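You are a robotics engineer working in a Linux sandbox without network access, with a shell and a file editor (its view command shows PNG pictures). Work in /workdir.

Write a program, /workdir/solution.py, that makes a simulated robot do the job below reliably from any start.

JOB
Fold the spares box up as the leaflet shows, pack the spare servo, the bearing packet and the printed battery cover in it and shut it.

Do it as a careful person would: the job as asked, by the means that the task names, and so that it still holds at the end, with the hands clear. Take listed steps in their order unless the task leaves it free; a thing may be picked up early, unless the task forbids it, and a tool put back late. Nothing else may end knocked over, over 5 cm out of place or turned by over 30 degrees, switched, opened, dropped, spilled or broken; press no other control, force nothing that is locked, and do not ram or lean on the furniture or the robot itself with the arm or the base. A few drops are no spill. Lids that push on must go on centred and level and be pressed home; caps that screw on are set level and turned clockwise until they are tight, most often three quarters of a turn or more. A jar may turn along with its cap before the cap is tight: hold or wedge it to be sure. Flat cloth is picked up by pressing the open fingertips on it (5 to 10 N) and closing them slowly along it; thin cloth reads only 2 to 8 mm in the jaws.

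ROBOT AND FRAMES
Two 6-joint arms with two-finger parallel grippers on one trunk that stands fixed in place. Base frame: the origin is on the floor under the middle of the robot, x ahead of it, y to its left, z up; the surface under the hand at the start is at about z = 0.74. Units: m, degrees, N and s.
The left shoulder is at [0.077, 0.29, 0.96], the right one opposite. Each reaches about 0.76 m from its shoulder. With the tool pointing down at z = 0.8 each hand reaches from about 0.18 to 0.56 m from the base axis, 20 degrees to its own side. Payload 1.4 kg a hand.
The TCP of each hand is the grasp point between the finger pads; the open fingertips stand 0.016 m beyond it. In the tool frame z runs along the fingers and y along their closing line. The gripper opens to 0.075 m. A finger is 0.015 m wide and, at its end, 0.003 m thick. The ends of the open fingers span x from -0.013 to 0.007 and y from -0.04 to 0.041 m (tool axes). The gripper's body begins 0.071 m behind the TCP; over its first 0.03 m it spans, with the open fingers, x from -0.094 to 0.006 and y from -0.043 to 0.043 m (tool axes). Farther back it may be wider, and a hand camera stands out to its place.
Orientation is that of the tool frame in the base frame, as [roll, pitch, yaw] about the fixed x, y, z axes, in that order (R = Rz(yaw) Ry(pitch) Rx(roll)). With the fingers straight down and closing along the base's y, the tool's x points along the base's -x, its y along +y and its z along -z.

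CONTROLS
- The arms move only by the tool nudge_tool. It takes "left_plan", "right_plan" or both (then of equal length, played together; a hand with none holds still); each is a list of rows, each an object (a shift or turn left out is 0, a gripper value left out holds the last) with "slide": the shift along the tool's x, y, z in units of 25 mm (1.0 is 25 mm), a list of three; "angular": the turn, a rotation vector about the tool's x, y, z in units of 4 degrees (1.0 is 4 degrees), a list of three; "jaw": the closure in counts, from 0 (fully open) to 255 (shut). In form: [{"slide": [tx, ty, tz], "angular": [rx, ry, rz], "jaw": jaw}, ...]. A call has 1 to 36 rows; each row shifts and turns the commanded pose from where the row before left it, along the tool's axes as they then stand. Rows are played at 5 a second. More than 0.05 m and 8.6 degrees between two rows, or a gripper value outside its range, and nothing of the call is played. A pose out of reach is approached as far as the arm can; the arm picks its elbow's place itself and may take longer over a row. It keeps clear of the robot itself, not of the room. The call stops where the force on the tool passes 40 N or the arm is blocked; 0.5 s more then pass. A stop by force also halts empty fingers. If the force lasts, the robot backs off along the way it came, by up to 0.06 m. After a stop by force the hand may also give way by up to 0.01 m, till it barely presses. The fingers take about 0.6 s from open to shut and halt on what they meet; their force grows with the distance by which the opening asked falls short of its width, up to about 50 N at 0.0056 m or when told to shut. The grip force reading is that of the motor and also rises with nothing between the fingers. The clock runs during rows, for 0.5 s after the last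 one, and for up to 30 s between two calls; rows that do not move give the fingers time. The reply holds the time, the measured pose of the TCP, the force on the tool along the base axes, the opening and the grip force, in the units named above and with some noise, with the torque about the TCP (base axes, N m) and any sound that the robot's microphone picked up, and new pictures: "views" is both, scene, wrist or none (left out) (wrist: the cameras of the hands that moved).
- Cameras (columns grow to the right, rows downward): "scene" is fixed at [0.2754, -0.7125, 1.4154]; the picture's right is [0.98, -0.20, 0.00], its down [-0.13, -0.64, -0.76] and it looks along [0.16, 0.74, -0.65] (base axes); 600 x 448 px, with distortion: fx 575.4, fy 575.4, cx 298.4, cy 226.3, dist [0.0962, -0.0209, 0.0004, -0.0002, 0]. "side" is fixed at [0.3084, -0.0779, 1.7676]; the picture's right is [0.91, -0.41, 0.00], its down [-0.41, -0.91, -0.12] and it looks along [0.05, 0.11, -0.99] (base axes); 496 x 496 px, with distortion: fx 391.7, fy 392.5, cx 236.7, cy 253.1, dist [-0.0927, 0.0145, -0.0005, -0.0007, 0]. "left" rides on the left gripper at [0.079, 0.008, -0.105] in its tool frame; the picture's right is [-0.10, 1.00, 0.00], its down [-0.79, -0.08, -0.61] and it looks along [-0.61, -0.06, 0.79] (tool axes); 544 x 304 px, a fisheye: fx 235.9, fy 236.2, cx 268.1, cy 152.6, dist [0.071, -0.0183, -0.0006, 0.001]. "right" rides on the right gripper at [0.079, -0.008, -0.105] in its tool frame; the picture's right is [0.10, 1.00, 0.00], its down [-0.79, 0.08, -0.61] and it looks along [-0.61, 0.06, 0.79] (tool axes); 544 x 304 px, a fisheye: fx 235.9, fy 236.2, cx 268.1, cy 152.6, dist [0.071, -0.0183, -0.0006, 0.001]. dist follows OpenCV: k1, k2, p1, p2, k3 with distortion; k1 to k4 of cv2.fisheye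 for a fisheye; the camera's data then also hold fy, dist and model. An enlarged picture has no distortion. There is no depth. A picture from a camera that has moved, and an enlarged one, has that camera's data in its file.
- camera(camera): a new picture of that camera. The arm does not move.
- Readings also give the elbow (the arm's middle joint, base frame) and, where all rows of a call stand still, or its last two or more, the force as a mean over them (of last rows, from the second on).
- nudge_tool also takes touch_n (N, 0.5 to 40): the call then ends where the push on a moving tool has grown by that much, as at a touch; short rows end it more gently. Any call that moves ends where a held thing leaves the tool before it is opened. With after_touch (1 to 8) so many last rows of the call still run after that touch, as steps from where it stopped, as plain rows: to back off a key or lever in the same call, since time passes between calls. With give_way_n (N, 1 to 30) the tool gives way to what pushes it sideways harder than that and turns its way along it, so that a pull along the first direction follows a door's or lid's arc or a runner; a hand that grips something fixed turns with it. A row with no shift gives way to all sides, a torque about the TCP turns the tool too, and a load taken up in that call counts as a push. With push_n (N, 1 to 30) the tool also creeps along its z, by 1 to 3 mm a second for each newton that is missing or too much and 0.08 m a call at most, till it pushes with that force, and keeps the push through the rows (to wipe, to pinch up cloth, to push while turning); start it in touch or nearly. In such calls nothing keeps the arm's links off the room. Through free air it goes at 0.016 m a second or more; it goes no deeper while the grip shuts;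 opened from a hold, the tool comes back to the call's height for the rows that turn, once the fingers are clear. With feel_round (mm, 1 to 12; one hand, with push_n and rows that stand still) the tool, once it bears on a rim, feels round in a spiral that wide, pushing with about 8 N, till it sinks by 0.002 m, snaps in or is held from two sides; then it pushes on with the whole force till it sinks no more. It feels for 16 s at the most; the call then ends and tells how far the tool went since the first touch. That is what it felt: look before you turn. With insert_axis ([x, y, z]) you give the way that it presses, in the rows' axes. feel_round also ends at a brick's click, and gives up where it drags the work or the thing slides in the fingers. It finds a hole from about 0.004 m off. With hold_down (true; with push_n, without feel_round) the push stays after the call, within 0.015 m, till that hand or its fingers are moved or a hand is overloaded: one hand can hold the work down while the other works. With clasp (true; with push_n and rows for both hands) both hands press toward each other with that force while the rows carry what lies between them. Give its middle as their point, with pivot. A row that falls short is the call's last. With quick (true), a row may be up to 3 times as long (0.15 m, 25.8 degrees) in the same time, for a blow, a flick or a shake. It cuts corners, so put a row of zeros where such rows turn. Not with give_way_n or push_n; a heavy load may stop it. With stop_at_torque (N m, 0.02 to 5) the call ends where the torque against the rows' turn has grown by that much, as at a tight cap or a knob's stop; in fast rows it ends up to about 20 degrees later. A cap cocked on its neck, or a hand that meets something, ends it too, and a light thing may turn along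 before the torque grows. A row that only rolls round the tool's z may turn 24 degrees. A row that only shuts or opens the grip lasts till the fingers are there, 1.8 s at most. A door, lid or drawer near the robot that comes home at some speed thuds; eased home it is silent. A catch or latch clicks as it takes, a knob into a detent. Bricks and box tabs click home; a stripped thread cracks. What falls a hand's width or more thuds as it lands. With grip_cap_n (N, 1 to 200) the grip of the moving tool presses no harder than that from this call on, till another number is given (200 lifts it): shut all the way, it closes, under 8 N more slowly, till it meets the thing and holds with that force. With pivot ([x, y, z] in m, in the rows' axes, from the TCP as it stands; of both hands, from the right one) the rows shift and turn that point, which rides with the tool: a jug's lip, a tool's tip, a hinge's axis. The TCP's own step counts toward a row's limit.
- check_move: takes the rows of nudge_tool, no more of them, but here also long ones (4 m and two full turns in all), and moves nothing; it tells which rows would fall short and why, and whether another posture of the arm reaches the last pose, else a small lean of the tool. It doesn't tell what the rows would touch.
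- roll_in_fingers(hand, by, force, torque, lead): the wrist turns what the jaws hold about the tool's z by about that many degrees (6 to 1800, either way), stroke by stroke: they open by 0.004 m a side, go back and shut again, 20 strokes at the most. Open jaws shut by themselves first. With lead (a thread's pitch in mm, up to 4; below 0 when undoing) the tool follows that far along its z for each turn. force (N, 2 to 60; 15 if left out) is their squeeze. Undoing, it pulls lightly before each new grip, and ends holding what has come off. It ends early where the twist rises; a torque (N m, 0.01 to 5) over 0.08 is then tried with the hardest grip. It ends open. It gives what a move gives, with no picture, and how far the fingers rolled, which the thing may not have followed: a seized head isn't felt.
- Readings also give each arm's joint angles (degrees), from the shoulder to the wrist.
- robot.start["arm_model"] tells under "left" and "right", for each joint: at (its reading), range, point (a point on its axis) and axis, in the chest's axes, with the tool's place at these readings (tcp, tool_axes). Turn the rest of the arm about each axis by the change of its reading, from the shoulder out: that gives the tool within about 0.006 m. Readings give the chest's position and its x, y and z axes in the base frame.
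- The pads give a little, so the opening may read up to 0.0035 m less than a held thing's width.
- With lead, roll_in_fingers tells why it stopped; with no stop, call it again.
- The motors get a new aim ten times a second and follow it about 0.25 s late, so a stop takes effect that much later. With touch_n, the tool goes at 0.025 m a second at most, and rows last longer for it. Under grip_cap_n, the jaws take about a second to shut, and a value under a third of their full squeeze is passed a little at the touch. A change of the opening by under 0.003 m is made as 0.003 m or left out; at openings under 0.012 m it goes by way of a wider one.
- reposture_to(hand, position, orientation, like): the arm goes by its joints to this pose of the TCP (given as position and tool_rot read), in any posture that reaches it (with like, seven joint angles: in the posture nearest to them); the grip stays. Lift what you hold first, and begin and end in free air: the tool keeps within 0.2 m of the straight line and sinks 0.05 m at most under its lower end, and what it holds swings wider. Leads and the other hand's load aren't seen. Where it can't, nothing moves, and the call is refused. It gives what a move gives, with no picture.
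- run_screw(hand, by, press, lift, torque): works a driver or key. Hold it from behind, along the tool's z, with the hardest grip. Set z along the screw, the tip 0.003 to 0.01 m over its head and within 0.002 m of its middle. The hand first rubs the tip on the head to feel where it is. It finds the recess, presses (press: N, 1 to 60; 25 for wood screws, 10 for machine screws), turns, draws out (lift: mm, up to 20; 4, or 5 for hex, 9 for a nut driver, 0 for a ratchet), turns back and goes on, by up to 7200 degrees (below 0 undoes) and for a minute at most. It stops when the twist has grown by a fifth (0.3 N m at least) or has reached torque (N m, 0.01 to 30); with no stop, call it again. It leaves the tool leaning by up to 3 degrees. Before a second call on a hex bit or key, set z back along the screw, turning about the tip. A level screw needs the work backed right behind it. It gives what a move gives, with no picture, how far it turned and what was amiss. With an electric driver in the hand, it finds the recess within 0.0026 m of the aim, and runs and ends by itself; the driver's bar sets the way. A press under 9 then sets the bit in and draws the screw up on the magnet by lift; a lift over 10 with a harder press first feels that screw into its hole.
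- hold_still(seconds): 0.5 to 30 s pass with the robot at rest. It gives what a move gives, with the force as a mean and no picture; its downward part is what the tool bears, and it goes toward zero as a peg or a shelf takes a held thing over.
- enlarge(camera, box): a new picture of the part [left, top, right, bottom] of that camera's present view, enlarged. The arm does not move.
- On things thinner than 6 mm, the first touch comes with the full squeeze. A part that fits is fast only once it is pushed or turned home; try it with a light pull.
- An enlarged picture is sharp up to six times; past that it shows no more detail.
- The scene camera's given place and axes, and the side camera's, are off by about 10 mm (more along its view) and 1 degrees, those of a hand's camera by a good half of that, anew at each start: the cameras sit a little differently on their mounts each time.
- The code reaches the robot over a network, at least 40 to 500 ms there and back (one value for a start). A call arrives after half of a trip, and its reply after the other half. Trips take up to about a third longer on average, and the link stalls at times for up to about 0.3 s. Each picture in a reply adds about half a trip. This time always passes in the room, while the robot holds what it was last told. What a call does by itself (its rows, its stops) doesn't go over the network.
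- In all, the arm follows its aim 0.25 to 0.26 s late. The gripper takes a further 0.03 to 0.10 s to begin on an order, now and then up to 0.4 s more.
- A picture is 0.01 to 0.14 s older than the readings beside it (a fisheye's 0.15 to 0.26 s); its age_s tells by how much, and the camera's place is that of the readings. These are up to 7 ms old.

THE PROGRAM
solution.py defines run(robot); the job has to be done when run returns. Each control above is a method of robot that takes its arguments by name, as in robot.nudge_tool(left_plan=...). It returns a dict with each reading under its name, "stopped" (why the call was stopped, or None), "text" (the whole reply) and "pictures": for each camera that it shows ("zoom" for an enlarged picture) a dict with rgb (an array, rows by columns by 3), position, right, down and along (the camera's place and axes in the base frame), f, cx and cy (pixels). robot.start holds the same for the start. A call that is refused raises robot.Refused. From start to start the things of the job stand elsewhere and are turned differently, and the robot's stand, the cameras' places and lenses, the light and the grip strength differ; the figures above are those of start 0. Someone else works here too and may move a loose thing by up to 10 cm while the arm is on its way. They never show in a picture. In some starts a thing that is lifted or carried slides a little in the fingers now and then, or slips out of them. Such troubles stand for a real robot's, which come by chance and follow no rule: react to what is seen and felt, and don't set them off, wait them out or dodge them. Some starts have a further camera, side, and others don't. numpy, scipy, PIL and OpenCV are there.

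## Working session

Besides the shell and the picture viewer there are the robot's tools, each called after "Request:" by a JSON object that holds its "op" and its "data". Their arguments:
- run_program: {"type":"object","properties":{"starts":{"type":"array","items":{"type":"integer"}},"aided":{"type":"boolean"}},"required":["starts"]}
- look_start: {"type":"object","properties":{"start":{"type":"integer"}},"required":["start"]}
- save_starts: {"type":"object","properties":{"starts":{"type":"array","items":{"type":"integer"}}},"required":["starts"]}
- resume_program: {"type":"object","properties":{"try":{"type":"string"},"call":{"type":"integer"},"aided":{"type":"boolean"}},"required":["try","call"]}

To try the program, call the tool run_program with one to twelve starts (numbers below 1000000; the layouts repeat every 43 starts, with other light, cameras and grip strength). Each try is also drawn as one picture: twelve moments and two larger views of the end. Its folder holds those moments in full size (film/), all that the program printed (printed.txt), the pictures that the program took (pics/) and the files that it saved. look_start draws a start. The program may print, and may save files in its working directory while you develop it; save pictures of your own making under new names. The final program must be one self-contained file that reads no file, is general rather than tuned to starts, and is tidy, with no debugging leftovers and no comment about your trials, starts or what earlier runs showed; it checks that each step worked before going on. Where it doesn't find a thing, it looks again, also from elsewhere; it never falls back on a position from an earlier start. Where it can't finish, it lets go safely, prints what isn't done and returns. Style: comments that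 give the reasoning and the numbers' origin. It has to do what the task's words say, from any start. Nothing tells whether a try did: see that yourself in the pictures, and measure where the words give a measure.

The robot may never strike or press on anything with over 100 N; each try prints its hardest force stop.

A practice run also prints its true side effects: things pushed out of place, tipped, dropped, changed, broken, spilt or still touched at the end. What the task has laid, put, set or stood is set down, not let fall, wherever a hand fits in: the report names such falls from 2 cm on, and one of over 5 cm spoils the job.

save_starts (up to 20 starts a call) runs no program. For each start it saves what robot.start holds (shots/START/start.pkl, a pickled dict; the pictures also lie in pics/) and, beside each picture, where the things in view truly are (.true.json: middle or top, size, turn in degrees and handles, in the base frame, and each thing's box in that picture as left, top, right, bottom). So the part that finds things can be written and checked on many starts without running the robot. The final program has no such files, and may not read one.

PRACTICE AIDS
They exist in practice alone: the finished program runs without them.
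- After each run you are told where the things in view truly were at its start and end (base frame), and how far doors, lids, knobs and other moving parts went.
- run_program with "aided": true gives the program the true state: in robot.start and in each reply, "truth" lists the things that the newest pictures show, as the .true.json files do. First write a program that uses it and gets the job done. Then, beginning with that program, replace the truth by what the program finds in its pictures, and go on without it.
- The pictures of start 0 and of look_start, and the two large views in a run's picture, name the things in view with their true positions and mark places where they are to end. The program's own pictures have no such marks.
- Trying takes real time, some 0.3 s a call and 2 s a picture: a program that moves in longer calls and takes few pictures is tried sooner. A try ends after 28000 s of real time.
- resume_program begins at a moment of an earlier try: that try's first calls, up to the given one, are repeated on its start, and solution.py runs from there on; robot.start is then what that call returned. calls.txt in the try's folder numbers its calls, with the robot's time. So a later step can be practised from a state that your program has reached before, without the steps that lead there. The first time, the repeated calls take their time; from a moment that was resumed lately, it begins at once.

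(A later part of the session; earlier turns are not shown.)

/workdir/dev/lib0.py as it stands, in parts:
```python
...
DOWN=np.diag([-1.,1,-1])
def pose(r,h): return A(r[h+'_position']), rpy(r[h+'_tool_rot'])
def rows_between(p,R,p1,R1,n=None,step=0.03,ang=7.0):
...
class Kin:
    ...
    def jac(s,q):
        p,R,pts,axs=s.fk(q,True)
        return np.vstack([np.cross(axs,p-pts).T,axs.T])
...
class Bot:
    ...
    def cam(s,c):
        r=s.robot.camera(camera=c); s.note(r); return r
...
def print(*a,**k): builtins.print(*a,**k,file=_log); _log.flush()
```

View /tmp/a.png

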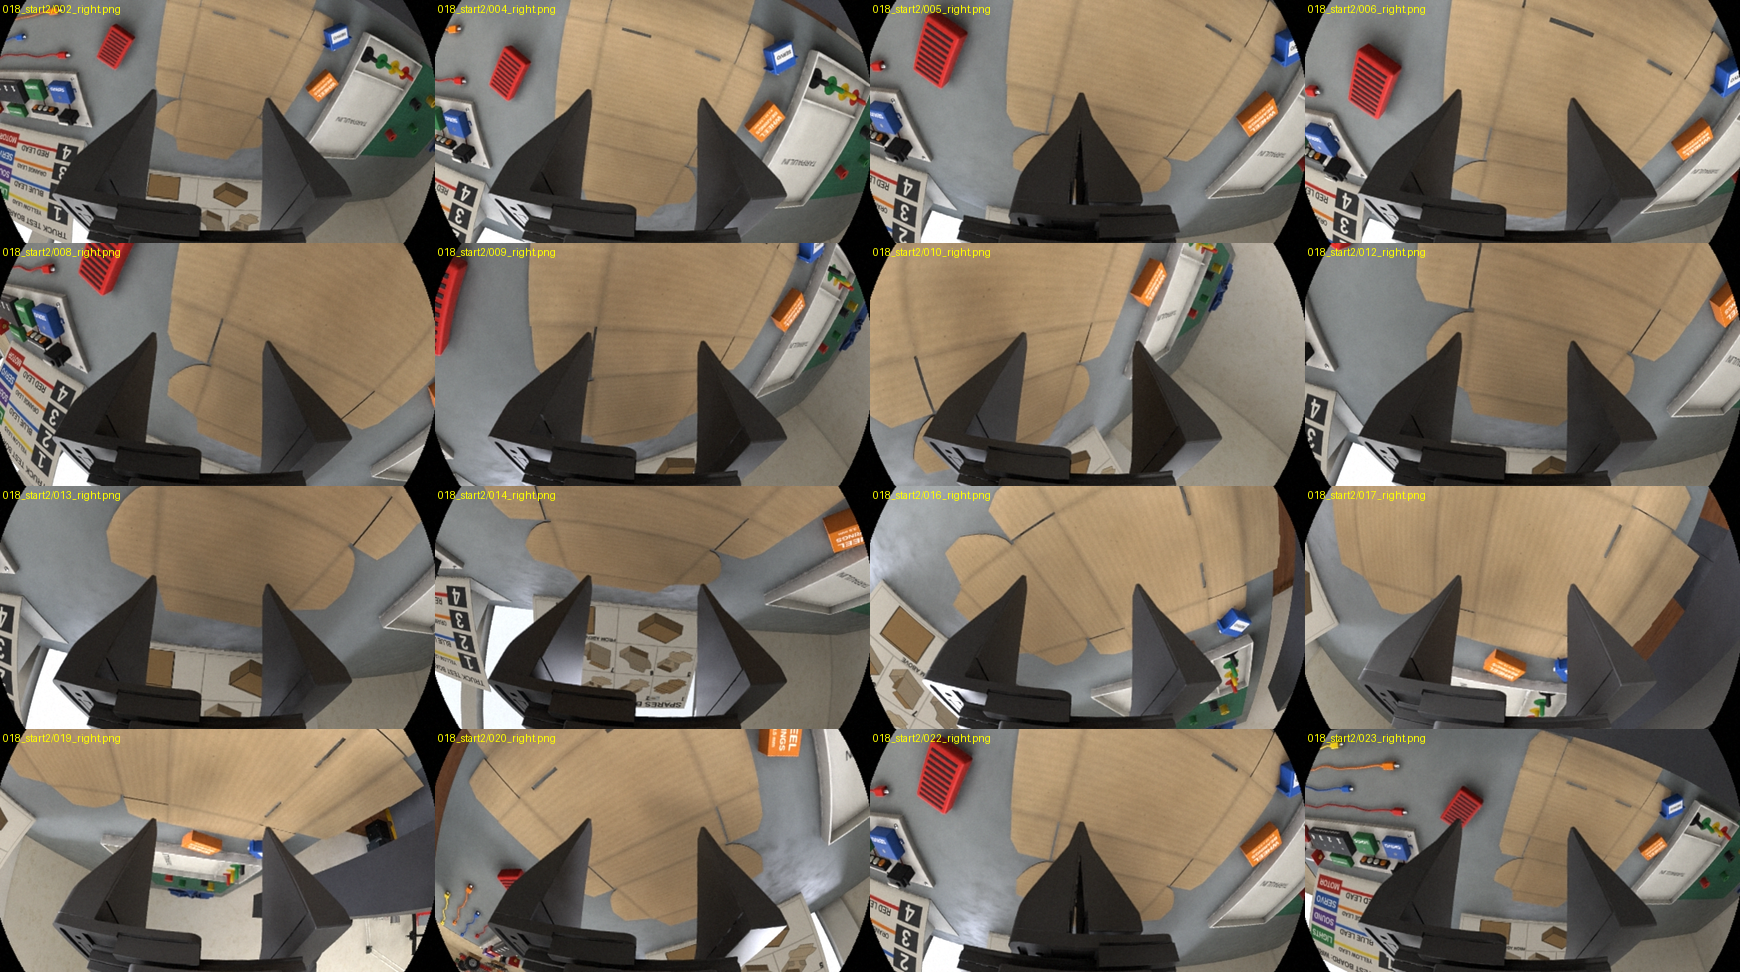

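```bash
cd /workdir && cat > dev/v0.py <<'E'
import numpy as np, cv2, pickle
from scipy.spatial.transform import Rotation as Rot
from scipy.optimize import least_squares
np.set_printoptions(precision=2, suppress=True, linewidth=170)
A=lambda *a: np.array(a[0] if len(a)==1 else a,float)
def rv(v): return Rot.from_rotvec(v,degrees=True).as_matrix()
def logR(R): return Rot.from_matrix(R).as_rotvec(degrees=True)
def Rx(a): return rv([a,0,0])
def Ry(a): return rv([0,a,0])
def Rz(a): return rv([0,0,a])
def rpy(r): return Rot.from_euler('xyz', r, degrees=True).as_matrix()
def T(R=np.eye(3),p=(0,0,0)):
    M=np.eye(4); M[:3,:3]=R; M[:3,3]=p; return M
def inv(M): return T(M[:3,:3].T,-M[:3,:3].T@M[:3,3])
def ap(M,P): return np.asarray(P,float)@M[:3,:3].T+M[:3,3]
def twist(x): return T(rv(x[3:6]),x[:3])
def untwist(M): return np.r_[M[:3,3],logR(M[:3,:3])]
DOWN=np.diag([-1.,1,-1])
class Pic:
    def __init__(s,c):
        s.rgb=c['rgb']; s.H,s.W=s.rgb.shape[:2]
        s.pose=T(Rot.from_matrix(A([c['right'],c['down'],c['along']]).T).as_matrix(),A(c['position'])*1e3)
        s.f=A(c['f'],c.get('fy',c['f'])); s.c=A(c['cx'],c['cy']); s.d=c.get('dist'); s.fish=c.get('model')=='fisheye'
        im=s.rgb.astype(np.float32); S=im.sum(2)+20
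        s.feat=np.dstack([(im[...,0]-im[...,2])/S,(2*im[...,1]-im[...,0]-im[...,2])/S,S/3,im[...,0]-im[...,2]])
    def pix(s,X):
        d=s.d
        if s.fish:
            r=np.hypot(X[...,0],X[...,1]); th=np.arctan2(r,X[...,2]); t2=np.minimum(th,1.5)**2
            k=th*(1+t2*(d[0]+t2*(d[1]+t2*(d[2]+t2*d[3]))))/np.maximum(r,1e-9)
            return X[...,:2]*k[...,None]*s.f+s.c
        z=np.maximum(X[...,2],1e-3); x,y=X[...,0]/z,X[...,1]/z
        if d is not None:
            r2=np.minimum(x*x+y*y,1.5); k=1+r2*(d[0]+r2*(d[1]+r2*d[4]))
            x,y=x*k+2*d[2]*x*y+d[3]*(r2+2*x*x),y*k+d[2]*(r2+2*y*y)+2*d[3]*x*y
        return np.stack([x,y],-1)*s.f+s.c
    def sample(s,uv):
        uv=uv.astype(np.float32)
        return cv2.remap(s.feat,uv[...,0],uv[...,1],cv2.INTER_LINEAR,borderMode=cv2.BORDER_CONSTANT,borderValue=0)
HALF=[(-175.3,0)]
def mirror(P): return P+[(u,-v) for u,v in P[::-1]]
OUT=mirror([(-173.5,30),(-175.3,32),(-175.3,63),(-173.5,65),(-173.5,81),(-119,83.7),(-119,128.5),(-99.5,138.5),(-59.7,138.5),(-59.7,140),(59.7,140),(59.7,138.5),(99.5,138.5),(119,128.5),(119,84),(121,82.7),(122.5,93),(128,102),(138,111),(152,120),(172,129.5),(209.5,129.5),(227,82.7),(232.5,82.7),(232.5,78),(279,66.5)])
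def outline(step=5):
    P=A(OUT); pts=[];nr=[];ids=[]
    for k,(a,b) in enumerate(zip(P,np.roll(P,-1,0))):
        L=np.linalg.norm(b-a)
        if L<9 or (abs(a[0]-119)<3 and abs(b[0]-122)<3) : continue
        n=int(L/step); t=(np.arange(n)+0.5)/n; t=t[(t*L>2)&((1-t)*L>2)]
        d=(b-a)/L
        for x in t: pts.append(a+x*(b-a)); nr.append((-d[1],d[0])); ids.append(k)
    pts=A(pts); nr=A(nr); ids=list(ids)
    return np.c_[pts,np.full(len(pts),1.6)],np.c_[nr,np.zeros(len(nr))],np.array(ids)
PTS,NRM,IDS=outline()
def cardness(f,col):
    return np.exp(-0.5*(((f[...,0]-col[0])/0.06)**4+((f[...,1]-col[1])/0.06)**4))*np.clip((f[...,2]-30)/20,0,1)
def edges(pic,M,col,L):
    X=ap(M,PTS); uv=pic.pix(X); Tn=np.c_[-NRM[:,1],NRM[:,0],NRM[:,2]]
    t=pic.pix(ap(M,PTS+Tn))-uv; n=np.c_[-t[:,1],t[:,0]]; n/=np.linalg.norm(n,axis=1)[:,None]+1e-9
    n*=np.sign(((pic.pix(ap(M,PTS+NRM))-uv)*n).sum(1))[:,None]
    s=np.arange(-L-4,L+4.1,0.5)
    f=pic.sample(uv[:,None]+s[None,:,None]*n[:,None])
    c=cardness(f,col); N=len(s); idx=np.arange(8,N-8)
    def win(a,i0,i1): return np.mean([a[:,idx+i] for i in range(i0,i1)],0)
    cin,cout=win(c,-7,-2),win(c,3,8); bi,bo=win(f[...,2],-7,-2),win(f[...,2],4,9); wo=win(f[...,0],4,9)
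    g=win(f[...,3],-2,0)-win(f[...,3],1,3)
    sc=(cin-cout>0.55)*(bo>0.5*bi)*(wo<col[0]-0.07)*(wo>-0.2)*g*(1-0.3*np.abs(s[idx])/L)
    k=sc.argmax(1); ok=sc.max(1)>3
    r=np.arange(len(k))[:,None]; j=np.clip(k[:,None]+np.arange(-3,4),0,len(idx)-1); w=np.maximum(g[r,j]-0.4*g[r,j].max(1)[:,None],0)+1e-6
    off=(w*s[idx][j]).sum(1)/w.sum(1)
    return ok&(X[:,2]>20),uv+off[:,None]*n,n
def card_colour(pic,M):
    g=A([(u,v,1.6) for u in range(-100,220,15) for v in range(-70,71,14)])
    f=pic.sample(pic.pix(ap(M,g))[None])[0]; f=f[(f[:,2]>60)&(f[:,0]>0.04)&(f[:,0]<0.3)]
    return np.median(f[:,:2],0) if len(f) else A(0.15,0.02)
def fit(pic,M0,Ls=(30,16,8,4,3)):
    M=M0; col=card_colour(pic,M); x=np.zeros(6)
    for L in Ls:
        ok,q,n=edges(pic,M,col,L)
        if ok.sum()<15: return M,ok,np.ones(1)*99,None
        res=lambda x: np.r_[((pic.pix(ap(twist(x)@M0,PTS[ok]))-q[ok])*n[ok]).sum(1),x/A(20,20,20,5,5,5)*0.3]
        r=least_squares(res,x,loss='cauchy',f_scale=max(L/6,0.5)); x=r.x; M=twist(x)@M0
    return M,ok,r.fun[:-6],(q,n,np.linalg.inv(r.jac.T@r.jac))
E
cat > dev/cal1.py <<'E'
exec(open('dev/v0.py').read())
import sys
from PIL import Image
allr={}
for s in map(int,sys.argv[1:]):
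    recs,truth,am=pickle.load(open(f'runs/018_start{s}/cal.pkl','rb'))
    t=truth['spares box']; ax=truth['spares box right side']['axis']; yaw=t['yaw']+90
    B=T(Rz(yaw),(t['centre'][0]*1e3,t['centre'][1]*1e3,740)); ims=[]; out=[]
    for k,(h,r,cmd) in enumerate(recs):
        pic=Pic(r['pictures'][h]); M0=inv(pic.pose)@B
        M,ok,res,ex=fit(pic,M0)
        tool=T(rpy(r[h+'_tool_rot']),A(r[h+'_position'])*1e3); mount=inv(tool)@pic.pose
        tt=B@inv(M)@inv(mount)
        tip=ap(tt,(0,0,16))-ap(tool,(0,0,16))
        print(s,h[0],k%18,'n',ok.sum(),'mad %.2f'%np.median(np.abs(res)),'tip',tip.round(1),'rot',logR(tt[:3,:3]@tool[:3,:3].T).round(1),'toolrot',untwist(inv(tool)@tt)[3:].round(1),'sd',(np.sqrt(np.diag(ex[2]))*0.4).round(1) if ex else '')
        im=pic.rgb.copy()
        for p,o in zip(pic.pix(ap(M,PTS)),ok): cv2.circle(im,tuple(np.int32(p+.5)),1,(0,255,0) if o else (255,0,0),-1)
        ims.append(im); out.append(dict(h=h,q=A(r[h+'_joint angles'])[[0,1,3,4,5,6]],tool=tool,mount=mount,M=M,B=B,ok=ok,ex=ex,res=res,cmd=cmd,pic=r['pictures'][h]))
    Image.fromarray(np.vstack([np.hstack(ims[i:i+6]) for i in range(0,36,6)])).resize((1920,1073)).save(f'/tmp/cal{s}.png')
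    pickle.dump((out,am),open(f'/tmp/cal{s}.pkl','wb'))
E
python3 dev/cal1.py 2
```

```text
2 r 0 n 187 mad 0.13 tip [ 13.   12.3 -12.1] rot [ 0.1 -3.6 -0.1] toolrot [ 0.1 -3.6  0.1] sd [0.9 0.6 0.3 0.1 0.1 0.1]
2 r 1 n 126 mad 0.12 tip [ 10.1  14.3 -19.3] rot [-0.8 -4.   0.6] toolrot [ 1.2 -3.9 -0.4] sd [1.1 0.5 0.2 0.1 0.2 0.1]
2 r 2 n 129 mad 0.09 tip [ 11.4  11.2 -12.6] rot [-0.5 -3.7  0.2] toolrot [ 0.7 -3.7 -0.2] sd [0.6 0.3 0.3 0.1 0.1 0. ]
2 r 3 n 128 mad 0.09 tip [ 14.2   9.2 -13.1] rot [-0.2 -3.7 -0.1] toolrot [ 0.4 -3.7  0.2] sd [0.4 0.3 0.2 0.  0.1 0. ]
2 r 4 n 117 mad 0.11 tip [ 13.9   8.9 -14.5] rot [ 0.2 -4.   0.5] toolrot [-0.  -4.   0.7] sd [0.5 0.4 0.4 0.1 0.1 0. ]
2 r 5 n 106 mad 0.08 tip [ 12.1  11.5 -10.2] rot [-1.1 -3.4 -0.1] toolrot [ 1.3 -3.2 -1.2] sd [0.8 0.4 0.5 0.1 0.1 0.1]
2 r 6 n 117 mad 0.13 tip [11.  11.6 -5.8] rot [-0.6 -3.3 -0.7] toolrot [ 0.8 -2.8 -1.8] sd [0.7 0.5 0.3 0.1 0.1 0. ]
2 r 7 n 125 mad 0.18 tip [ 13.6   7.  -12.9] rot [-0.2 -3.7  0. ] toolrot [ 0.4 -3.6 -0.1] sd [0.8 0.4 0.3 0.1 0.2 0.1]
2 r 8 n 109 mad 0.14 tip [10.3 11.6 -5.8] rot [-1.1 -3.6 -0.7] toolrot [ 1.4 -3.5  0.4] sd [1.1 0.3 0.3 0.1 0.2 0.1]
2 r 9 n 146 mad 0.12 tip [11.5  9.9  3.9] rot [ 0.4 -3.3 -0.6] toolrot [ 0.2 -3.3  0.6] sd [0.7 0.2 0.3 0.  0.1 0.1]
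2 r 10 n 139 mad 0.17 tip [  5.1  18.6 -11.6] rot [-0.  -3.9  0.2] toolrot [ 2.9 -2.6 -0.2] sd [0.5 0.4 0.2 0.1 0.1 0. ]
2 r 11 n 122 mad 0.15 tip [ -4.6  20.8 -12.7] rot [ 0.4 -4.  -0.2] toolrot [ 4.  -0.2  0.2] sd [1.  0.6 0.2 0.1 0.1 0. ]
2 r 12 n 132 mad 0.15 tip [-5.5 22.5 -1.4] rot [-0.3 -3.6 -0.8] toolrot [ 3.4  0.4 -1.3] sd [0.8 0.3 0.2 0.1 0.1 0. ]
2 r 13 n 152 mad 0.11 tip [ 12.6   1.7 -12.3] rot [-0.2 -3.7 -0.1] toolrot [-2.3 -2.9  0.1] sd [0.5 0.3 0.1 0.  0.1 0. ]
2 r 14 n 126 mad 0.13 tip [ 11.9  10.6 -11.9] rot [-0.7 -3.8  0.1] toolrot [ 0.9 -3.8 -0.1] sd [0.6 0.3 0.5 0.1 0.1 0.1]
2 r 15 n 184 mad 0.48 tip [-24.2  36.2  16.6] rot [-6.4 -4.7 -0.5] toolrot [ 6.7 -4.3  0.4] sd [1.2 1.6 0.8 0.2 0.2 0.1]
2 r 16 n 137 mad 0.09 tip [ 12.8  10.4 -12.2] rot [-0.5 -3.8  0.1] toolrot [ 0.7 -3.8 -0.1] sd [0.6 0.3 0.5 0.1 0.1 0.1]
2 r 17 n 153 mad 0.11 tip [ 14.   11.9 -13. ] rot [ 0.1 -3.8 -0.1] toolrot [ 0.1 -3.8  0.1] sd [0.9 0.7 0.4 0.1 0.1 0.1]
2 l 0 n 169 mad 0.09 tip [-2.9  0.4 -1. ] rot [-0.3  0.6  2.3] toolrot [ 0.4  0.6 -2.3] sd [1.2 0.8 0.4 0.1 0.2 0.1]
2 l 1 n 127 mad 0.08 tip [-0.2 -1.6 -0.9] rot [0.3 0.3 2.3] toolrot [ 0.3  0.3 -2.3] sd [1.1 0.4 0.1 0.1 0.2 0.1]
2 l 2 n 143 mad 0.09 tip [-4.  -0.9 -0.7] rot [-0.2  0.6  2.2] toolrot [ 0.3  0.6 -2.2] sd [0.7 0.4 0.3 0.1 0.1 0.1]
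2 l 3 n 121 mad 0.11 tip [-1.7  1.3 -0.9] rot [-0.3  0.6  2.5] toolrot [ 0.4  0.6 -2.5] sd [0.5 0.4 0.3 0.  0.1 0. ]
2 l 4 n 142 mad 0.14 tip [-3.  -1.7 -2. ] rot [-0.7 -0.3  2.3] toolrot [ 0.6  0.4 -2.3] sd [0.5 0.4 0.3 0.1 0.1 0. ]
2 l 5 n 120 mad 0.12 tip [-3.4 -0.1  1.8] rot [-0.2  1.4  1.7] toolrot [ 0.3  0.5 -2.1] sd [0.8 0.5 0.3 0.1 0.1 0.1]
2 l 6 n 122 mad 0.16 tip [-1.8  3.9  2.2] rot [-0.1  1.9  1.3] toolrot [ 0.2  0.4 -2.3] sd [0.5 0.5 0.2 0.1 0.1 0.1]
2 l 7 n 125 mad 0.15 tip [-1.2  0.5 -0.6] rot [-0.6  0.7  2.3] toolrot [ 0.6  0.6 -2.3] sd [0.7 0.3 0.3 0.1 0.1 0.1]
2 l 8 n 123 mad 0.20 tip [-4.4 -0.7 -2.3] rot [-1.   1.   1.7] toolrot [ 0.6  1.  -1.9] sd [0.8 0.3 0.3 0.1 0.2 0.1]
2 l 9 n 151 mad 0.15 tip [-3.4  1.6 -5.1] rot [-0.9  0.8  1.4] toolrot [-0.   0.7 -1.7] sd [0.5 0.2 0.3 0.  0.1 0.1]
2 l 10 n 162 mad 0.18 tip [-3.7  3.4 -2.2] rot [-0.5  0.6  2. ] toolrot [ 0.7  0.1 -2. ] sd [0.6 0.4 0.2 0.1 0.1 0. ]
2 l 11 n 132 mad 0.15 tip [-2.1  8.5 -3.2] rot [-0.   0.8  2.3] toolrot [ 0.8 -0.  -2.3] sd [0.8 0.5 0.2 0.1 0.1 0. ]
2 l 12 n 136 mad 0.10 tip [-3.3  6.4 -4.1] rot [0.1 1.9 1. ] toolrot [ 1.   0.1 -1.9] sd [1.1 0.4 0.4 0.1 0.2 0. ]
2 l 13 n 153 mad 0.12 tip [ 2.4 -0.  -2.6] rot [0.2 0.4 2.3] toolrot [-0.5  0.1 -2.3] sd [0.5 0.3 0.2 0.1 0.1 0. ]
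2 l 14 n 140 mad 0.12 tip [-3.7 -0.3 -0.7] rot [-0.1  0.5  2.2] toolrot [ 0.1  0.5 -2.2] sd [0.7 0.4 0.3 0.1 0.1 0.1]
2 l 15 n 181 mad 0.10 tip [-1.4  0.1 -1. ] rot [-0.5  0.5  2.3] toolrot [ 0.5  0.5 -2.3] sd [0.7 0.6 0.3 0.1 0.1 0.1]
2 l 16 n 153 mad 0.11 tip [-3.6  0.2 -0.6] rot [-0.5  0.5  2.1] toolrot [ 0.5  0.4 -2.1] sd [0.6 0.3 0.3 0.  0.1 0.1]
2 l 17 n 158 mad 0.12 tip [-2.1 -0.2 -1.5] rot [-0.1  0.4  2.4] toolrot [ 0.2  0.5 -2.3] sd [1.1 0.8 0.4 0.1 0.1 0.1]
```

View /tmp/cal2.png

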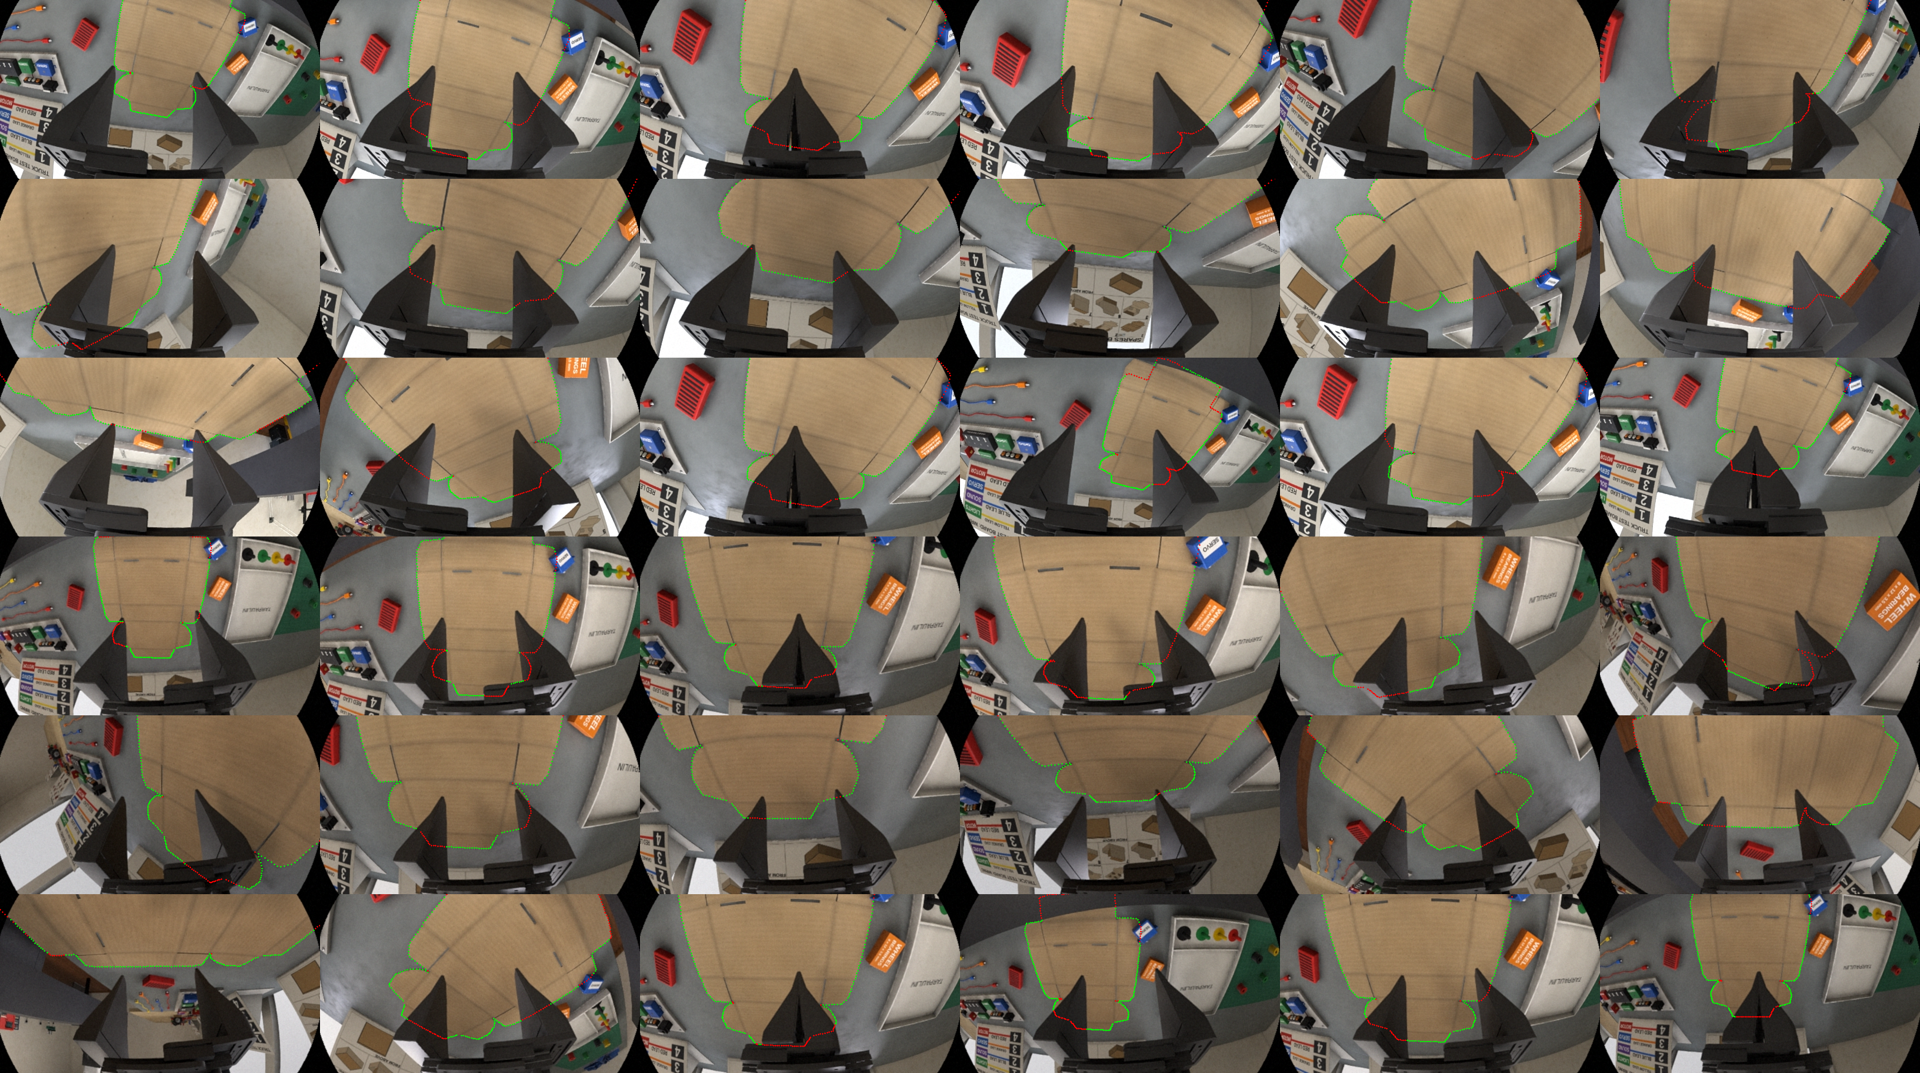

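```bash
cd /workdir && python3 dev/cal1.py 1 3 4 > /tmp/o.txt; cat > dev/cal2.py <<'E'
exec(open('dev/v0.py').read())
class Kin:
    def __init__(s,m):
        idx=[0,1,3,4,5,6]
        s.at=A(m['at'])[idx]; s.pt=(A(m['point'])[idx]+[0,0,0.96])*1e3; s.ax=A(m['axis'])[idx]; s.ax/=np.linalg.norm(s.ax,axis=1)[:,None]
        s.T0=T(Rot.from_matrix(A(m['tool_axes']).T).as_matrix(),(A(m['tcp'])+[0,0,0.96])*1e3)
    def axes(s,q):
        M=np.eye(4); pts=[];axs=[]
        for i in range(6):
            pts.append(ap(M,s.pt[i])); axs.append(M[:3,:3]@s.ax[i]); R=rv(s.ax[i]*(q[i]-s.at[i])); M=M@T(R,s.pt[i]-R@s.pt[i])
        return A(pts),A(axs),M@s.T0
    def err(s,q,dq):
        return s.axes(q+dq)[2]@inv(s.axes(q)[2])
if __name__=='__main__':
  for s in (1,2,3,4):
    out,am=pickle.load(open(f'/tmp/cal{s}.pkl','rb'))
    D=[o for o in out if o['ex'] and np.median(np.abs(o['res']))<0.3 and o['ok'].sum()>80]
    K={h:Kin(am[h]) for h in am}; H={'right':0,'left':1}
    def model(x,o,grav):
        k=H[o['h']]; dq=x[12*k:12*k+6].copy(); kin=K[o['h']]
        if grav:
            pts,axs,tl=kin.axes(o['q']); c=ap(tl,(0,0,-110))
            tq=np.cross(c-pts,[0,0,-1.]); dq+=x[27+6*k:33+6*k]*(tq*axs).sum(1)/300
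        return kin.err(o['q'],dq)@o['tool']@o['mount']@twist(x[12*k+6:12*k+12])
    def res(x,grav,raw=False):
        r=[]
        for o in D:
            B=o['B']@twist([x[24],x[25],0,0,0,x[26]]); cam=model(x,o,grav)
            true=B@inv(o['M'])
            if raw:
                tip=ap(inv(o['mount']),(0,0,16)); r.append(np.r_[ap(true,tip)-ap(cam,tip),logR(true[:3,:3]@cam[:3,:3].T)])
            else:
                e=untwist(inv(cam)@true); r.append(np.r_[e[:3]/1.0,e[3:]/0.2])
        if raw: return A(r)
        return np.r_[np.concatenate(r),x[:24]/np.tile([3]*6+[6]*3+[0.7]*3,2),x[24:27]/0.3,x[27:]/3]
    for grav in (0,1):
        r=least_squares(res,np.zeros(39),args=(grav,),loss='soft_l1'); x=r.x; e=res(x,grav,True)
        print('start',s,'grav',grav,'n',len(D),'rms',np.sqrt((e**2).mean(0)),'max',np.abs(e).max(0))
        for h,k in H.items(): print('   ',h,'dq',x[12*k:12*k+6],'mount',x[12*k+6:12*k+12],'g',x[27+6*k:33+6*k] if grav else '')
        print('   B',x[24:27])
E
python3 dev/cal2.py
```

```text
start 1 grav 0 n 33 rms [1.63 1.55 1.3  0.22 0.3  0.21] max [5.3  4.77 3.73 0.51 1.17 0.67]
    right dq [0.29 0.27 0.69 0.67 1.08 1.  ] mount [ 1.34 -6.86  3.65  0.23  0.66  0.46] g 
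    left dq [-0.94  1.16 -1.37  5.    1.06 -1.88] mount [-1.47  6.19  5.23  0.39 -0.74 -0.26] g 
   B [-7.66  0.15  0.73]
start 1 grav 1 n 33 rms [1.43 1.43 1.07 0.19 0.26 0.19] max [4.29 5.21 3.26 0.46 1.02 0.69]
    right dq [ 0.3  -0.14  0.51  0.91  0.98  0.98] mount [ 1.32 -8.    4.28  0.35  0.61  0.45] g [-0.    0.17  0.15  2.02  1.53  4.01]
    left dq [-0.9   2.07 -2.62  5.22  1.24 -1.72] mount [-1.16  5.59  4.61  0.44 -0.9  -0.31] g [ 0.   -0.63  1.54  1.44 -0.24 -0.42]
   B [-8.06  0.16  0.77]
start 2 grav 0 n 35 rms [1.31 1.43 0.81 0.27 0.15 0.2 ] max [4.39 4.73 2.1  0.67 0.51 0.52]
    right dq [ 1.84 -0.64  2.09 -4.03  2.78  0.75] mount [ 2.46  5.34 12.76  0.02 -0.03 -0.07] g 
    left dq [-0.89  0.17  0.46 -0.22 -0.48  2.16] mount [-2.07 -2.24 -3.21 -0.1  -0.1  -0.14] g 
   B [0.27 0.24 0.93]
start 2 grav 1 n 35 rms [1.22 1.37 0.76 0.24 0.14 0.18] max [3.76 4.53 1.92 0.77 0.34 0.52]
    right dq [ 1.85 -1.94  2.04 -3.95  2.76  0.87] mount [ 2.44  5.02 13.3   0.08 -0.05 -0.08] g [0.   0.93 0.17 0.37 0.58 3.62]
    left dq [-0.91 -0.13  0.28  0.03 -0.56  2.13] mount [-2.17 -2.87 -2.9   0.03 -0.1  -0.12] g [-0.    0.19  0.1   1.63  1.63  2.13]
   B [0.19 0.19 0.89]
start 3 grav 0 n 35 rms [1.46 1.3  1.15 0.19 0.21 0.26] max [5.31 2.93 2.79 0.41 0.51 0.98]
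    right dq [ 1.57 -0.16  1.1  -2.93  2.23  1.41] mount [-7.56  0.97 -4.55 -0.12  0.02  0.33] g 
    left dq [-1.05  1.52 -1.06  2.49  1.21  0.66] mount [-0.24  1.89  1.04 -0.1  -0.37 -0.3 ] g 
   B [0.26 0.59 1.42]
start 3 grav 1 n 35 rms [1.43 1.2  1.01 0.14 0.16 0.25] max [4.94 3.3  2.41 0.33 0.41 1.  ]
    right dq [ 1.53 -1.09  0.86 -2.74  2.22  1.45] mount [-7.48  0.32 -3.83 -0.01  0.01  0.32] g [-0.    0.57  0.34  1.31  0.51  2.93]
    left dq [-1.04  1.87 -1.53  2.89  1.14  0.62] mount [-0.11  1.1   1.6  -0.1  -0.32 -0.28] g [-0.   -0.31  0.36  2.07  0.3   3.66]
   B [0.2  0.44 1.38]
start 4 grav 0 n 34 rms [1.26 1.18 1.18 0.3  0.19 0.24] max [3.48 2.63 2.58 0.81 0.39 0.77]
    right dq [-2.13  1.16 -0.81  2.23 -1.45 -0.15] mount [-2.84  1.11  9.4  -0.39  0.03  0.11] g 
    left dq [ 1.43 -0.39  1.27 -3.    1.17 -0.91] mount [-0.66 -1.28 -2.27 -0.21 -0.03  0.04] g 
   B [ 0.02 -0.51 -1.22]
start 4 grav 1 n 34 rms [1.16 1.12 0.93 0.29 0.16 0.24] max [2.91 2.16 1.79 0.87 0.37 0.74]
    right dq [-2.11  1.76 -1.35  2.37 -1.52 -0.19] mount [-3.05  0.46  9.13 -0.17  0.02  0.1 ] g [ 0.   -0.5   0.55  2.01  1.85  0.26]
    left dq [ 1.37 -1.13  1.11 -2.89  1.11 -0.9 ] mount [-0.81 -2.   -2.04  0.02 -0.03  0.05] g [0.   0.48 0.25 1.46 1.86 1.5 ]
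   B [ 0.01 -0.34 -1.18]
```

```bash
cd /workdir && cat > dev/cal3.py <<'E'
exec(open('dev/cal2.py').read().split("if __name__")[0])
import sys
for s in map(int,sys.argv[1:]):
    out,am=pickle.load(open(f'/tmp/cal{s}.pkl','rb'))
    K={h:Kin(am[h]) for h in am}; H={'right':0,'left':1}
    for k,o in enumerate(out):
        o['k']=k%18; o['dir']=np.sign(o['q']-out[k-1]['q'])*(np.abs(o['q']-out[k-1]['q'])>0.5) if k%18 else np.zeros(6)
    D=[o for o in out if o['ex'] and np.median(np.abs(o['res']))<0.3 and o['ok'].sum()>80]
    def dqs(x,o):
        k=H[o['h']]; kin=K[o['h']]
        pts,axs,tl=kin.axes(o['q']); c=ap(tl,(0,0,-110)); tq=(np.cross(c-pts,[0,0,-1.])*axs).sum(1)
        return x[12*k:12*k+6]+x[27:33]*tq/300+x[33:39]*o['dir']
    def model(x,o):
        k=H[o['h']]
        return K[o['h']].err(o['q'],dqs(x,o))@o['tool']
    def res(x,raw=False):
        r=[]
        for o in D:
            k=H[o['h']]; B=o['B']@twist([x[24],x[25],0,0,0,x[26]]); tool=model(x,o); mt=o['mount']@twist(x[12*k+6:12*k+12]); cam=tool@mt
            true=B@inv(o['M'])
            if raw:
                tip=ap(inv(mt),(0,0,16)); r.append(np.r_[ap(true,tip)-ap(cam,tip),logR(true[:3,:3]@cam[:3,:3].T),ap(tool,(0,0,16))-ap(o['tool'],(0,0,16))])
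            else:
                e=untwist(inv(cam)@true); r.append(np.r_[e[:3]/1.0,e[3:]/0.2])
        if raw: return A(r)
        return np.r_[np.concatenate(r),x[:24]/np.tile([3]*6+[6]*3+[0.7]*3,2),x[24:27]/0.3,x[27:]/3]
    r=least_squares(res,np.zeros(39),loss='soft_l1'); x=r.x; e=res(x,True)
    print('start',s,'rms',np.sqrt((e**2).mean(0)),'g',x[27:33],'bl',x[33:39],'B',x[24:27])
    if s in (1,2):
      for o,ee in zip(D,e): print('  ',o['h'][0],o['k'],ee.round(1))
E
python3 dev/cal3.py 1 2 3 4; python3 -c "
import pickle
recs,t,m=pickle.load(open('runs/018_start1/cal.pkl','rb'))
print(t['spares box'],recs[0][1]['chest position'],recs[0][1]['chest axes'])"
```

```text
start 1 rms [ 1.25  1.33  1.13  0.21  0.21  0.18  4.04 14.47  4.1 ] g [-0.   -0.23  1.35  0.58 -0.25  3.7 ] bl [-0.1  -0.02  0.01 -0.1  -0.18 -0.01] B [-7.68  0.17  0.7 ]
   r 0 [-0.1  0.1  0.3  0.2  0.  -0.1 -2.5 -5.7 -4. ]
   r 1 [ 0.5  1.1  3.   0.  -0.8  0.1 -2.9 -4.8 -3.2]
   r 2 [ 0.1 -0.4 -0.4 -0.1 -0.  -0.1 -5.2 -5.9 -3.3]
   r 4 [ 0.7 -0.7 -1.3  0.1  0.  -0.2 -3.7 -3.8 -1.6]
   r 5 [ 1.1 -0.5  1.3 -0.   0.1  0.  -6.  -5.8 -5.8]
   r 6 [ 2.1 -1.   1.6 -0.2  0.1  0.4 -4.  -5.5 -8. ]
   r 7 [ 0.9 -0.1  0.5 -0.7 -0.1 -0.2 -4.  -4.9 -3.5]
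   r 8 [-1.2  0.   0.2  0.3 -0.   0.2 -5.9 -5.4 -5.1]
   r 9 [ 0.4 -0.  -1.   0.1  0.   0.2 -3.9 -8.4 -6.1]
   r 10 [-1.1 -0.5 -0.6  0.1  0.1 -0.  -3.6 -5.4 -2.7]
   r 11 [-0.3 -1.  -1.6 -0.4  0.   0.  -2.  -6.9 -2.4]
   r 12 [-0.1  0.6  1.1  0.  -0.2  0.6 -5.6 -8.6 -7.7]
   r 13 [ 0.1 -1.1  0.2  0.   0.1 -0.  -2.8 -7.1 -5.2]
   r 14 [ 0.1 -0.5 -0.5 -0.1 -0.  -0.1 -4.7 -6.2 -3.3]
   r 15 [-0.2  0.7  0.2  0.1 -0.2 -0.1 -1.9 -6.5 -3.9]
   r 16 [ 0.5  0.2  0.2 -0.2 -0.1 -0.  -4.7 -6.2 -3.3]
   r 17 [-1.  -0.2 -0.5  0.1 -0.  -0.1 -1.6 -5.7 -4. ]
   l 0 [ 0.3  0.5 -1.3  0.2 -0.1  0.1 -2.4 19.9  1.6]
   l 1 [ 0.   1.   1.6  0.1 -0.2 -0.  -1.7 18.5  3.8]
   l 2 [ 0.6 -0.3 -0.4 -0.  -0.   0.  -5.1 18.7  1.8]
   l 3 [ 0.3  1.8 -0.2 -0.2  0.1  0.1 -2.8 19.3  1.8]
   l 4 [ 1.2 -1.9 -0.3  0.2 -0.2 -0.2 -4.  18.1  5.4]
   l 5 [-1.2 -0.8  0.7 -0.1  0.7  0.  -5.7 16.8 -4.3]
   l 7 [-0.3 -2.4  1.1  0.1 -0.   0.  -5.8 20.7  0.2]
   l 8 [-2.2 -5.3 -0.3 -0.2  0.3 -0.2 -8.  22.4 -3.8]
   l 9 [-2.3 -0.4 -2.4 -0.5 -0.  -0.3 -0.9 23.3 -7.9]
   l 10 [ 1.4  0.4  0.5 -0.2  0.  -0.  -1.8 19.8  2. ]
   l 11 [ 4.6  0.7 -0.4  0.4  0.1 -0.2  1.5 21.   1.7]
   l 13 [ 0.4 -0.7  0.9  0.1  0.3  0.  -2.1 21.1 -2.7]
   l 14 [ 0.5  0.  -0.4 -0.   0.   0.  -4.7 19.2  1.7]
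   l 15 [ 1.7  2.2 -2.5  0.  -0.1 -0.  -3.6 18.1  3.6]
   l 16 [ 0.7 -0.6 -0.1  0.2 -0.1 -0.1 -4.6 19.1  1.8]
   l 17 [ 0.3  1.6 -1.2  0.  -0.   0.  -1.6 19.7  2. ]
start 2 rms [1.08 1.08 0.81 0.23 0.13 0.17 2.11 6.57 4.45] g [0.   0.28 0.6  0.84 0.58 3.09] bl [-0.16 -0.   -0.06 -0.09 -0.07 -0.04] B [0.24 0.24 0.99]
   r 0 [-1.3  0.   1.3  0.1  0.2 -0.2  3.8  8.7 -7.4]
   r 1 [ -0.3   2.4  -0.   -0.5  -0.1  -0.1   1.2   8.7 -10.5]
   r 2 [-0.6  0.1 -0.2 -0.1  0.1 -0.   1.9  8.5 -6.1]
   r 3 [ 0.7  0.  -1.2  0.   0.1 -0.1  3.5  6.1 -5.6]
   r 4 [ 0.4 -1.9 -1.5  0.4  0.1 -0.   3.5 10.6 -6.6]
   r 5 [ 1.9 -0.2  0.7  0.1 -0.  -0.   0.2  7.1 -6.1]
   r 6 [ 1.6 -1.   1.5  0.3 -0.1  0.2 -1.8  6.6 -5.1]
   r 7 [-0.7 -3.7 -0.4  0.6  0.   0.2  3.9  9.5 -6.6]
   r 8 [-2.5 -1.1  0.9 -0.4 -0.2 -0.4  1.2 12.7 -3.5]
   r 9 [ 0.  -0.   0.9 -0.3 -0.   0.5 -1.3  8.4  1.5]
   r 10 [-1.7 -1.5 -0.   0.1  0.1  0.1  1.7 10.8 -5.4]
   r 11 [-2.8  0.5 -1.8 -0.1 -0.2 -0.1  1.2  9.6 -4. ]
   r 12 [ 0.2  2.7  0.6 -0.1 -0.4  0.  -2.3  7.2 -2.5]
   r 13 [ 0.8 -0.1 -0.3 -0.2 -0.1 -0.   0.9  8.  -6.1]
   r 14 [-0.4 -0.3  0.2 -0.3 -0.  -0.1  2.2  8.4 -6. ]
   r 16 [ 1.  -0.1  0.   0.  -0.1 -0.1  1.7  7.8 -6.2]
   r 17 [-1.   0.3  0.8  0.1  0.  -0.   4.7  8.1 -7.7]
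   l 0 [-0.8  0.4 -0.1 -0.1  0.1  0.1  1.7  1.3 -1.5]
   l 1 [ 2.2 -1.  -0.8 -0.1 -0.1  0.2  1.7  1.  -1.6]
   l 2 [-0.7  0.  -0.3  0.1  0.   0.1  0.4  1.2 -1.1]
   l 3 [ 0.   0.6 -0.8 -0.   0.1  0.2  1.8  2.4 -0.8]
   l 4 [-0.1 -0.2  0.6 -0.2 -0.   0.1  0.4  1.3 -2.7]
   l 5 [-0.2  0.1  0.7  0.1  0.   0.1  0.5  2.2 -0.2]
   l 6 [ 0.4  0.8  0.6  0.1 -0.   0.   2.8  5.  -0.1]
   l 7 [ 0.9  0.   1.2 -0.2  0.  -0.1  1.8  4.2 -2.5]
   l 8 [-0.5 -0.6  1.3 -0.2  0.2 -0.3  0.1  4.6 -3.3]
   l 9 [-0.6 -0.6  0.2  0.4 -0.1 -0.2  1.8  5.6 -3.6]
   l 10 [ 0.7  0.3 -0.4 -0.1 -0.  -0.  -0.4  2.4 -2.3]
   l 11 [-0.2 -0.4 -1.3  0.1 -0.1 -0.   0.4  5.6 -2.4]
   l 12 [ 0.7 -1.1 -0.3  0.1 -0.3 -0.4 -1.6  4.5 -2. ]
   l 13 [ 1.4  0.1 -0.6  0.3 -0.2  0.   3.9  4.5 -2.5]
   l 14 [-0.6  0.5 -0.1  0.2 -0.   0.1  0.5  1.4 -1.2]
   l 15 [-0.2 -0.  -0.6 -0.   0.1  0.   1.4  0.6 -0.9]
   l 16 [ 0.1  0.6  0.3 -0.2 -0.1  0.  -0.1  1.8 -1.5]
   l 17 [-0.8 -0.7 -0.3  0.1 -0.   0.   2.5  1.9 -1.9]
start 3 rms [ 1.36  1.02  1.18  0.13  0.15  0.23  1.77 11.07  4.74] g [-0.    0.15  0.83  0.68 -1.01  4.46] bl [-0.11 -0.03 -0.01 -0.1  -0.13 -0.  ] B [0.22 0.55 1.36]
start 4 rms [ 0.95  0.9   1.15  0.27  0.13  0.22  2.29 10.12  3.67] g [-0.   -0.15  0.77  1.23  0.98  1.42] bl [-0.16 -0.   -0.07 -0.14 -0.11 -0.03] B [ 0.02 -0.69 -1.22]
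{'name': 'spares box', 'centre': [0.391, 0.093, 0.741], 'size': [0.172, 0.124, 0.002], 'yaw': -90.0, 'tilt': 0, 'foot_top_z': [0.74, 0.742]} [0.0, 0.0, 0.96] [[1.0, 0.0, 0.0], [0.0, 1.0, 0.0], [0.0, 0.0, 1.0]]
```

```bash
cd /workdir && cat > dev/lag1.py <<'E'
exec(open('dev/cal2.py').read().split("if __name__")[0])
import matplotlib
E
cat > dev/lag1.py <<'E'
exec(open('dev/cal2.py').read().split("if __name__")[0])
for s in (1,2,3,4):
    out,am=pickle.load(open(f'/tmp/cal{s}.pkl','rb')); K={h:Kin(am[h]) for h in am}
    for h in ('right','left'):
        O=[o for o in out if o['h']==h]; L=[];Dq=[];G=[];E=[]
        for k,o in enumerate(O):
            pts,axs,tl=K[h].axes(o['q']); p=o['tool'][:3,3]
            J=np.vstack([np.radians(np.cross(axs,p-pts).T),axs.T])
            e=np.r_[o['cmd'][0]*1e3-p,logR(o['cmd'][1]@o['tool'][:3,:3].T)]
            c=ap(tl,(0,0,-110)); tq=(np.cross(c-pts,[0,0,-1.])*axs).sum(1)
            if k: L.append(np.linalg.solve(J,e)); Dq.append(o['q']-O[k-1]['q']); G.append(tq); E.append(e)
        L,Dq,G,E=map(A,(L,Dq,G,E))
        print(s,h,'rms',np.sqrt((E**2).mean(0)),'mean',E.mean(0))
        if s==2 and h=='right':
            for l,d in zip(L,Dq): print('    ',l,d.round(0))
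        o=[]
        for j in range(6):
            m=np.abs(Dq[:,j])>1.5; X=np.c_[np.sign(Dq[m,j]),np.ones(m.sum())]; c=np.linalg.lstsq(X,L[m,j],rcond=None)[0]; o.append((*c,np.std(L[m,j]-X@c)))
        print('   fr',A(o)[:,0],'bias',A(o)[:,1],'sd',A(o)[:,2])
E
python3 dev/lag1.py
```

```text
1 right rms [ 41.05 158.18  34.77   0.74   1.62   8.07] mean [  40.63 -157.95   34.16   -0.13    1.38   -8.06]
   fr [  0.52  -7.3  -19.78  -6.11   1.3    0.47] bias [-15.98 -33.66  54.64 -22.55  -2.38  -7.76] sd [ 1.39 10.37 20.53 17.66  1.68  1.43]
1 left rms [41.18 84.57 14.28  0.68  1.05 10.16] mean [40.58 84.04 13.58 -0.23  0.73 10.16]
   fr [ 0.33  0.31 -1.5   0.06  0.69  0.33] bias [-12.85  -9.02  11.83  -2.42  -1.06  -2.56] sd [0.66 0.92 2.2  2.5  0.56 0.72]
2 right rms [ 8.42 56.4  17.7   0.56  0.8   3.23] mean [  7.82 -56.27  17.15   0.19  -0.    -3.22]
     [-6.61 -8.94 12.77 -2.64 -0.   -3.31] [ -2.  22. -13.   2.  -9.  -3.]
     [-7.19 -9.24 10.63 -2.2   0.61 -4.18] [ -4.  -8.  25. -27.   9.  -3.]
     [-6.75 -9.17  9.95 -1.7   0.48 -3.54] [ 2. -2. 10. -7.  0.  2.]
     [-6.83 -8.33 12.56 -4.24  1.14 -3.47] [ -1.  15. -27.  22.  14.  -0.]
     [-8.18 -7.24  7.01  1.3  -1.49 -5.48] [-12. -14.  29. -37. -35. -11.]
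     [-7.53 -5.65  6.9   2.58 -2.89 -4.71] [  2.   2.   4. -22. -16.   9.]
     [-6.63 -8.42 12.92 -3.68  0.27 -3.44] [  3.  16. -45.  54.  37.  -6.]
     [ -6.96 -10.37  13.85  -5.19  -0.11  -3.87] [ -1.  -0.  -0. -10.   7.  -1.]
     [-5.57 -9.36 10.69 -3.08 -0.57 -2.19] [ 16. -19.  35. -29.  17.  11.]
     [-6.52 -7.9  10.91 -2.11 -0.71 -3.31] [ -6.   8. -21.  37. -24. -45.]
     [-5.25 -9.35 13.94 -4.27 -0.27 -2.35] [  9.   2.  -1.  -0.  -0. -36.]
     [-7.16 -9.08  8.83  0.66 -2.16 -3.99] [-10. -18.  35. -40. -26.  -4.]
     [-6.05 -8.52 11.83 -2.75 -0.74 -2.44] [  5.  15. -29.  37.  26. 134.]
     [-7.04 -8.85 10.04 -2.04 -0.18 -3.84] [ -8.  -6.  12.  -4.  -0. -53.]
     [-7.81 -8.46  5.03  3.92 -0.36 -4.3 ] [  3. -34.  19.  13.   0.   3.]
     [-7.19 -7.34  8.67 -1.6  -0.29 -4.  ] [ -3.  32. -18. -14.   0.  -3.]
     [-6.21 -8.61  6.68  1.28 -0.18 -2.71] [  6. -12. -13.  25.  -0.   6.]
   fr [ 0.33  0.35 -1.14 -0.1   0.77  0.23] bias [-6.8  -8.4   9.77 -1.36 -0.67 -3.54] sd [0.7  0.88 2.07 2.48 0.84 0.86]
2 left rms [ 4.17 28.21 12.49  0.55  0.88  2.2 ] mean [ 3.05 28.09 11.65 -0.18 -0.1   2.19]
   fr [ 0.22  0.79 -0.1   0.38  0.54  0.35] bias [-3.59 -4.27  4.07  0.2  -0.31 -1.36] sd [0.29 0.29 1.   1.29 0.36 0.38]
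3 right rms [ 29.36 122.47  19.26   0.65   0.76   6.07] mean [  28.97 -122.32   18.46    0.25    0.23   -6.06]
   fr [ 0.43 -2.11 -8.16 -2.13  1.01  0.4 ] bias [-13.29 -20.86  32.79 -11.94  -1.42  -7.19] sd [1.25 3.98 7.23 7.34 1.57 1.26]
3 left rms [11.75 55.52 16.34  0.63  0.91  5.06] mean [10.98 55.31 15.66 -0.11  0.26  5.05]
   fr [ 0.35  0.55 -0.93  0.39  0.53  0.3 ] bias [-7.16 -7.54  8.77 -0.89 -0.58 -2.06] sd [0.56 0.56 1.76 2.18 0.46 0.62]
4 right rms [10.72 57.4  16.19  0.57  0.86  3.66] mean [ 10.14 -57.26  15.54   0.06   0.17  -3.65]
   fr [ 0.37  0.53 -1.05  0.1   0.74  0.22] bias [-7.15 -7.84  9.33 -1.14 -0.64 -3.48] sd [0.66 0.79 1.97 2.51 0.78 0.72]
4 left rms [ 9.55 49.16 18.04  0.62  0.82  3.05] mean [ 8.84 49.05 17.46 -0.27 -0.    3.03]
   fr [ 0.3   0.6  -0.64  0.29  0.64  0.31] bias [-6.28 -7.07  7.45 -0.22 -0.62 -3.21] sd [0.53 0.64 1.69 2.14 0.65 0.66]
```

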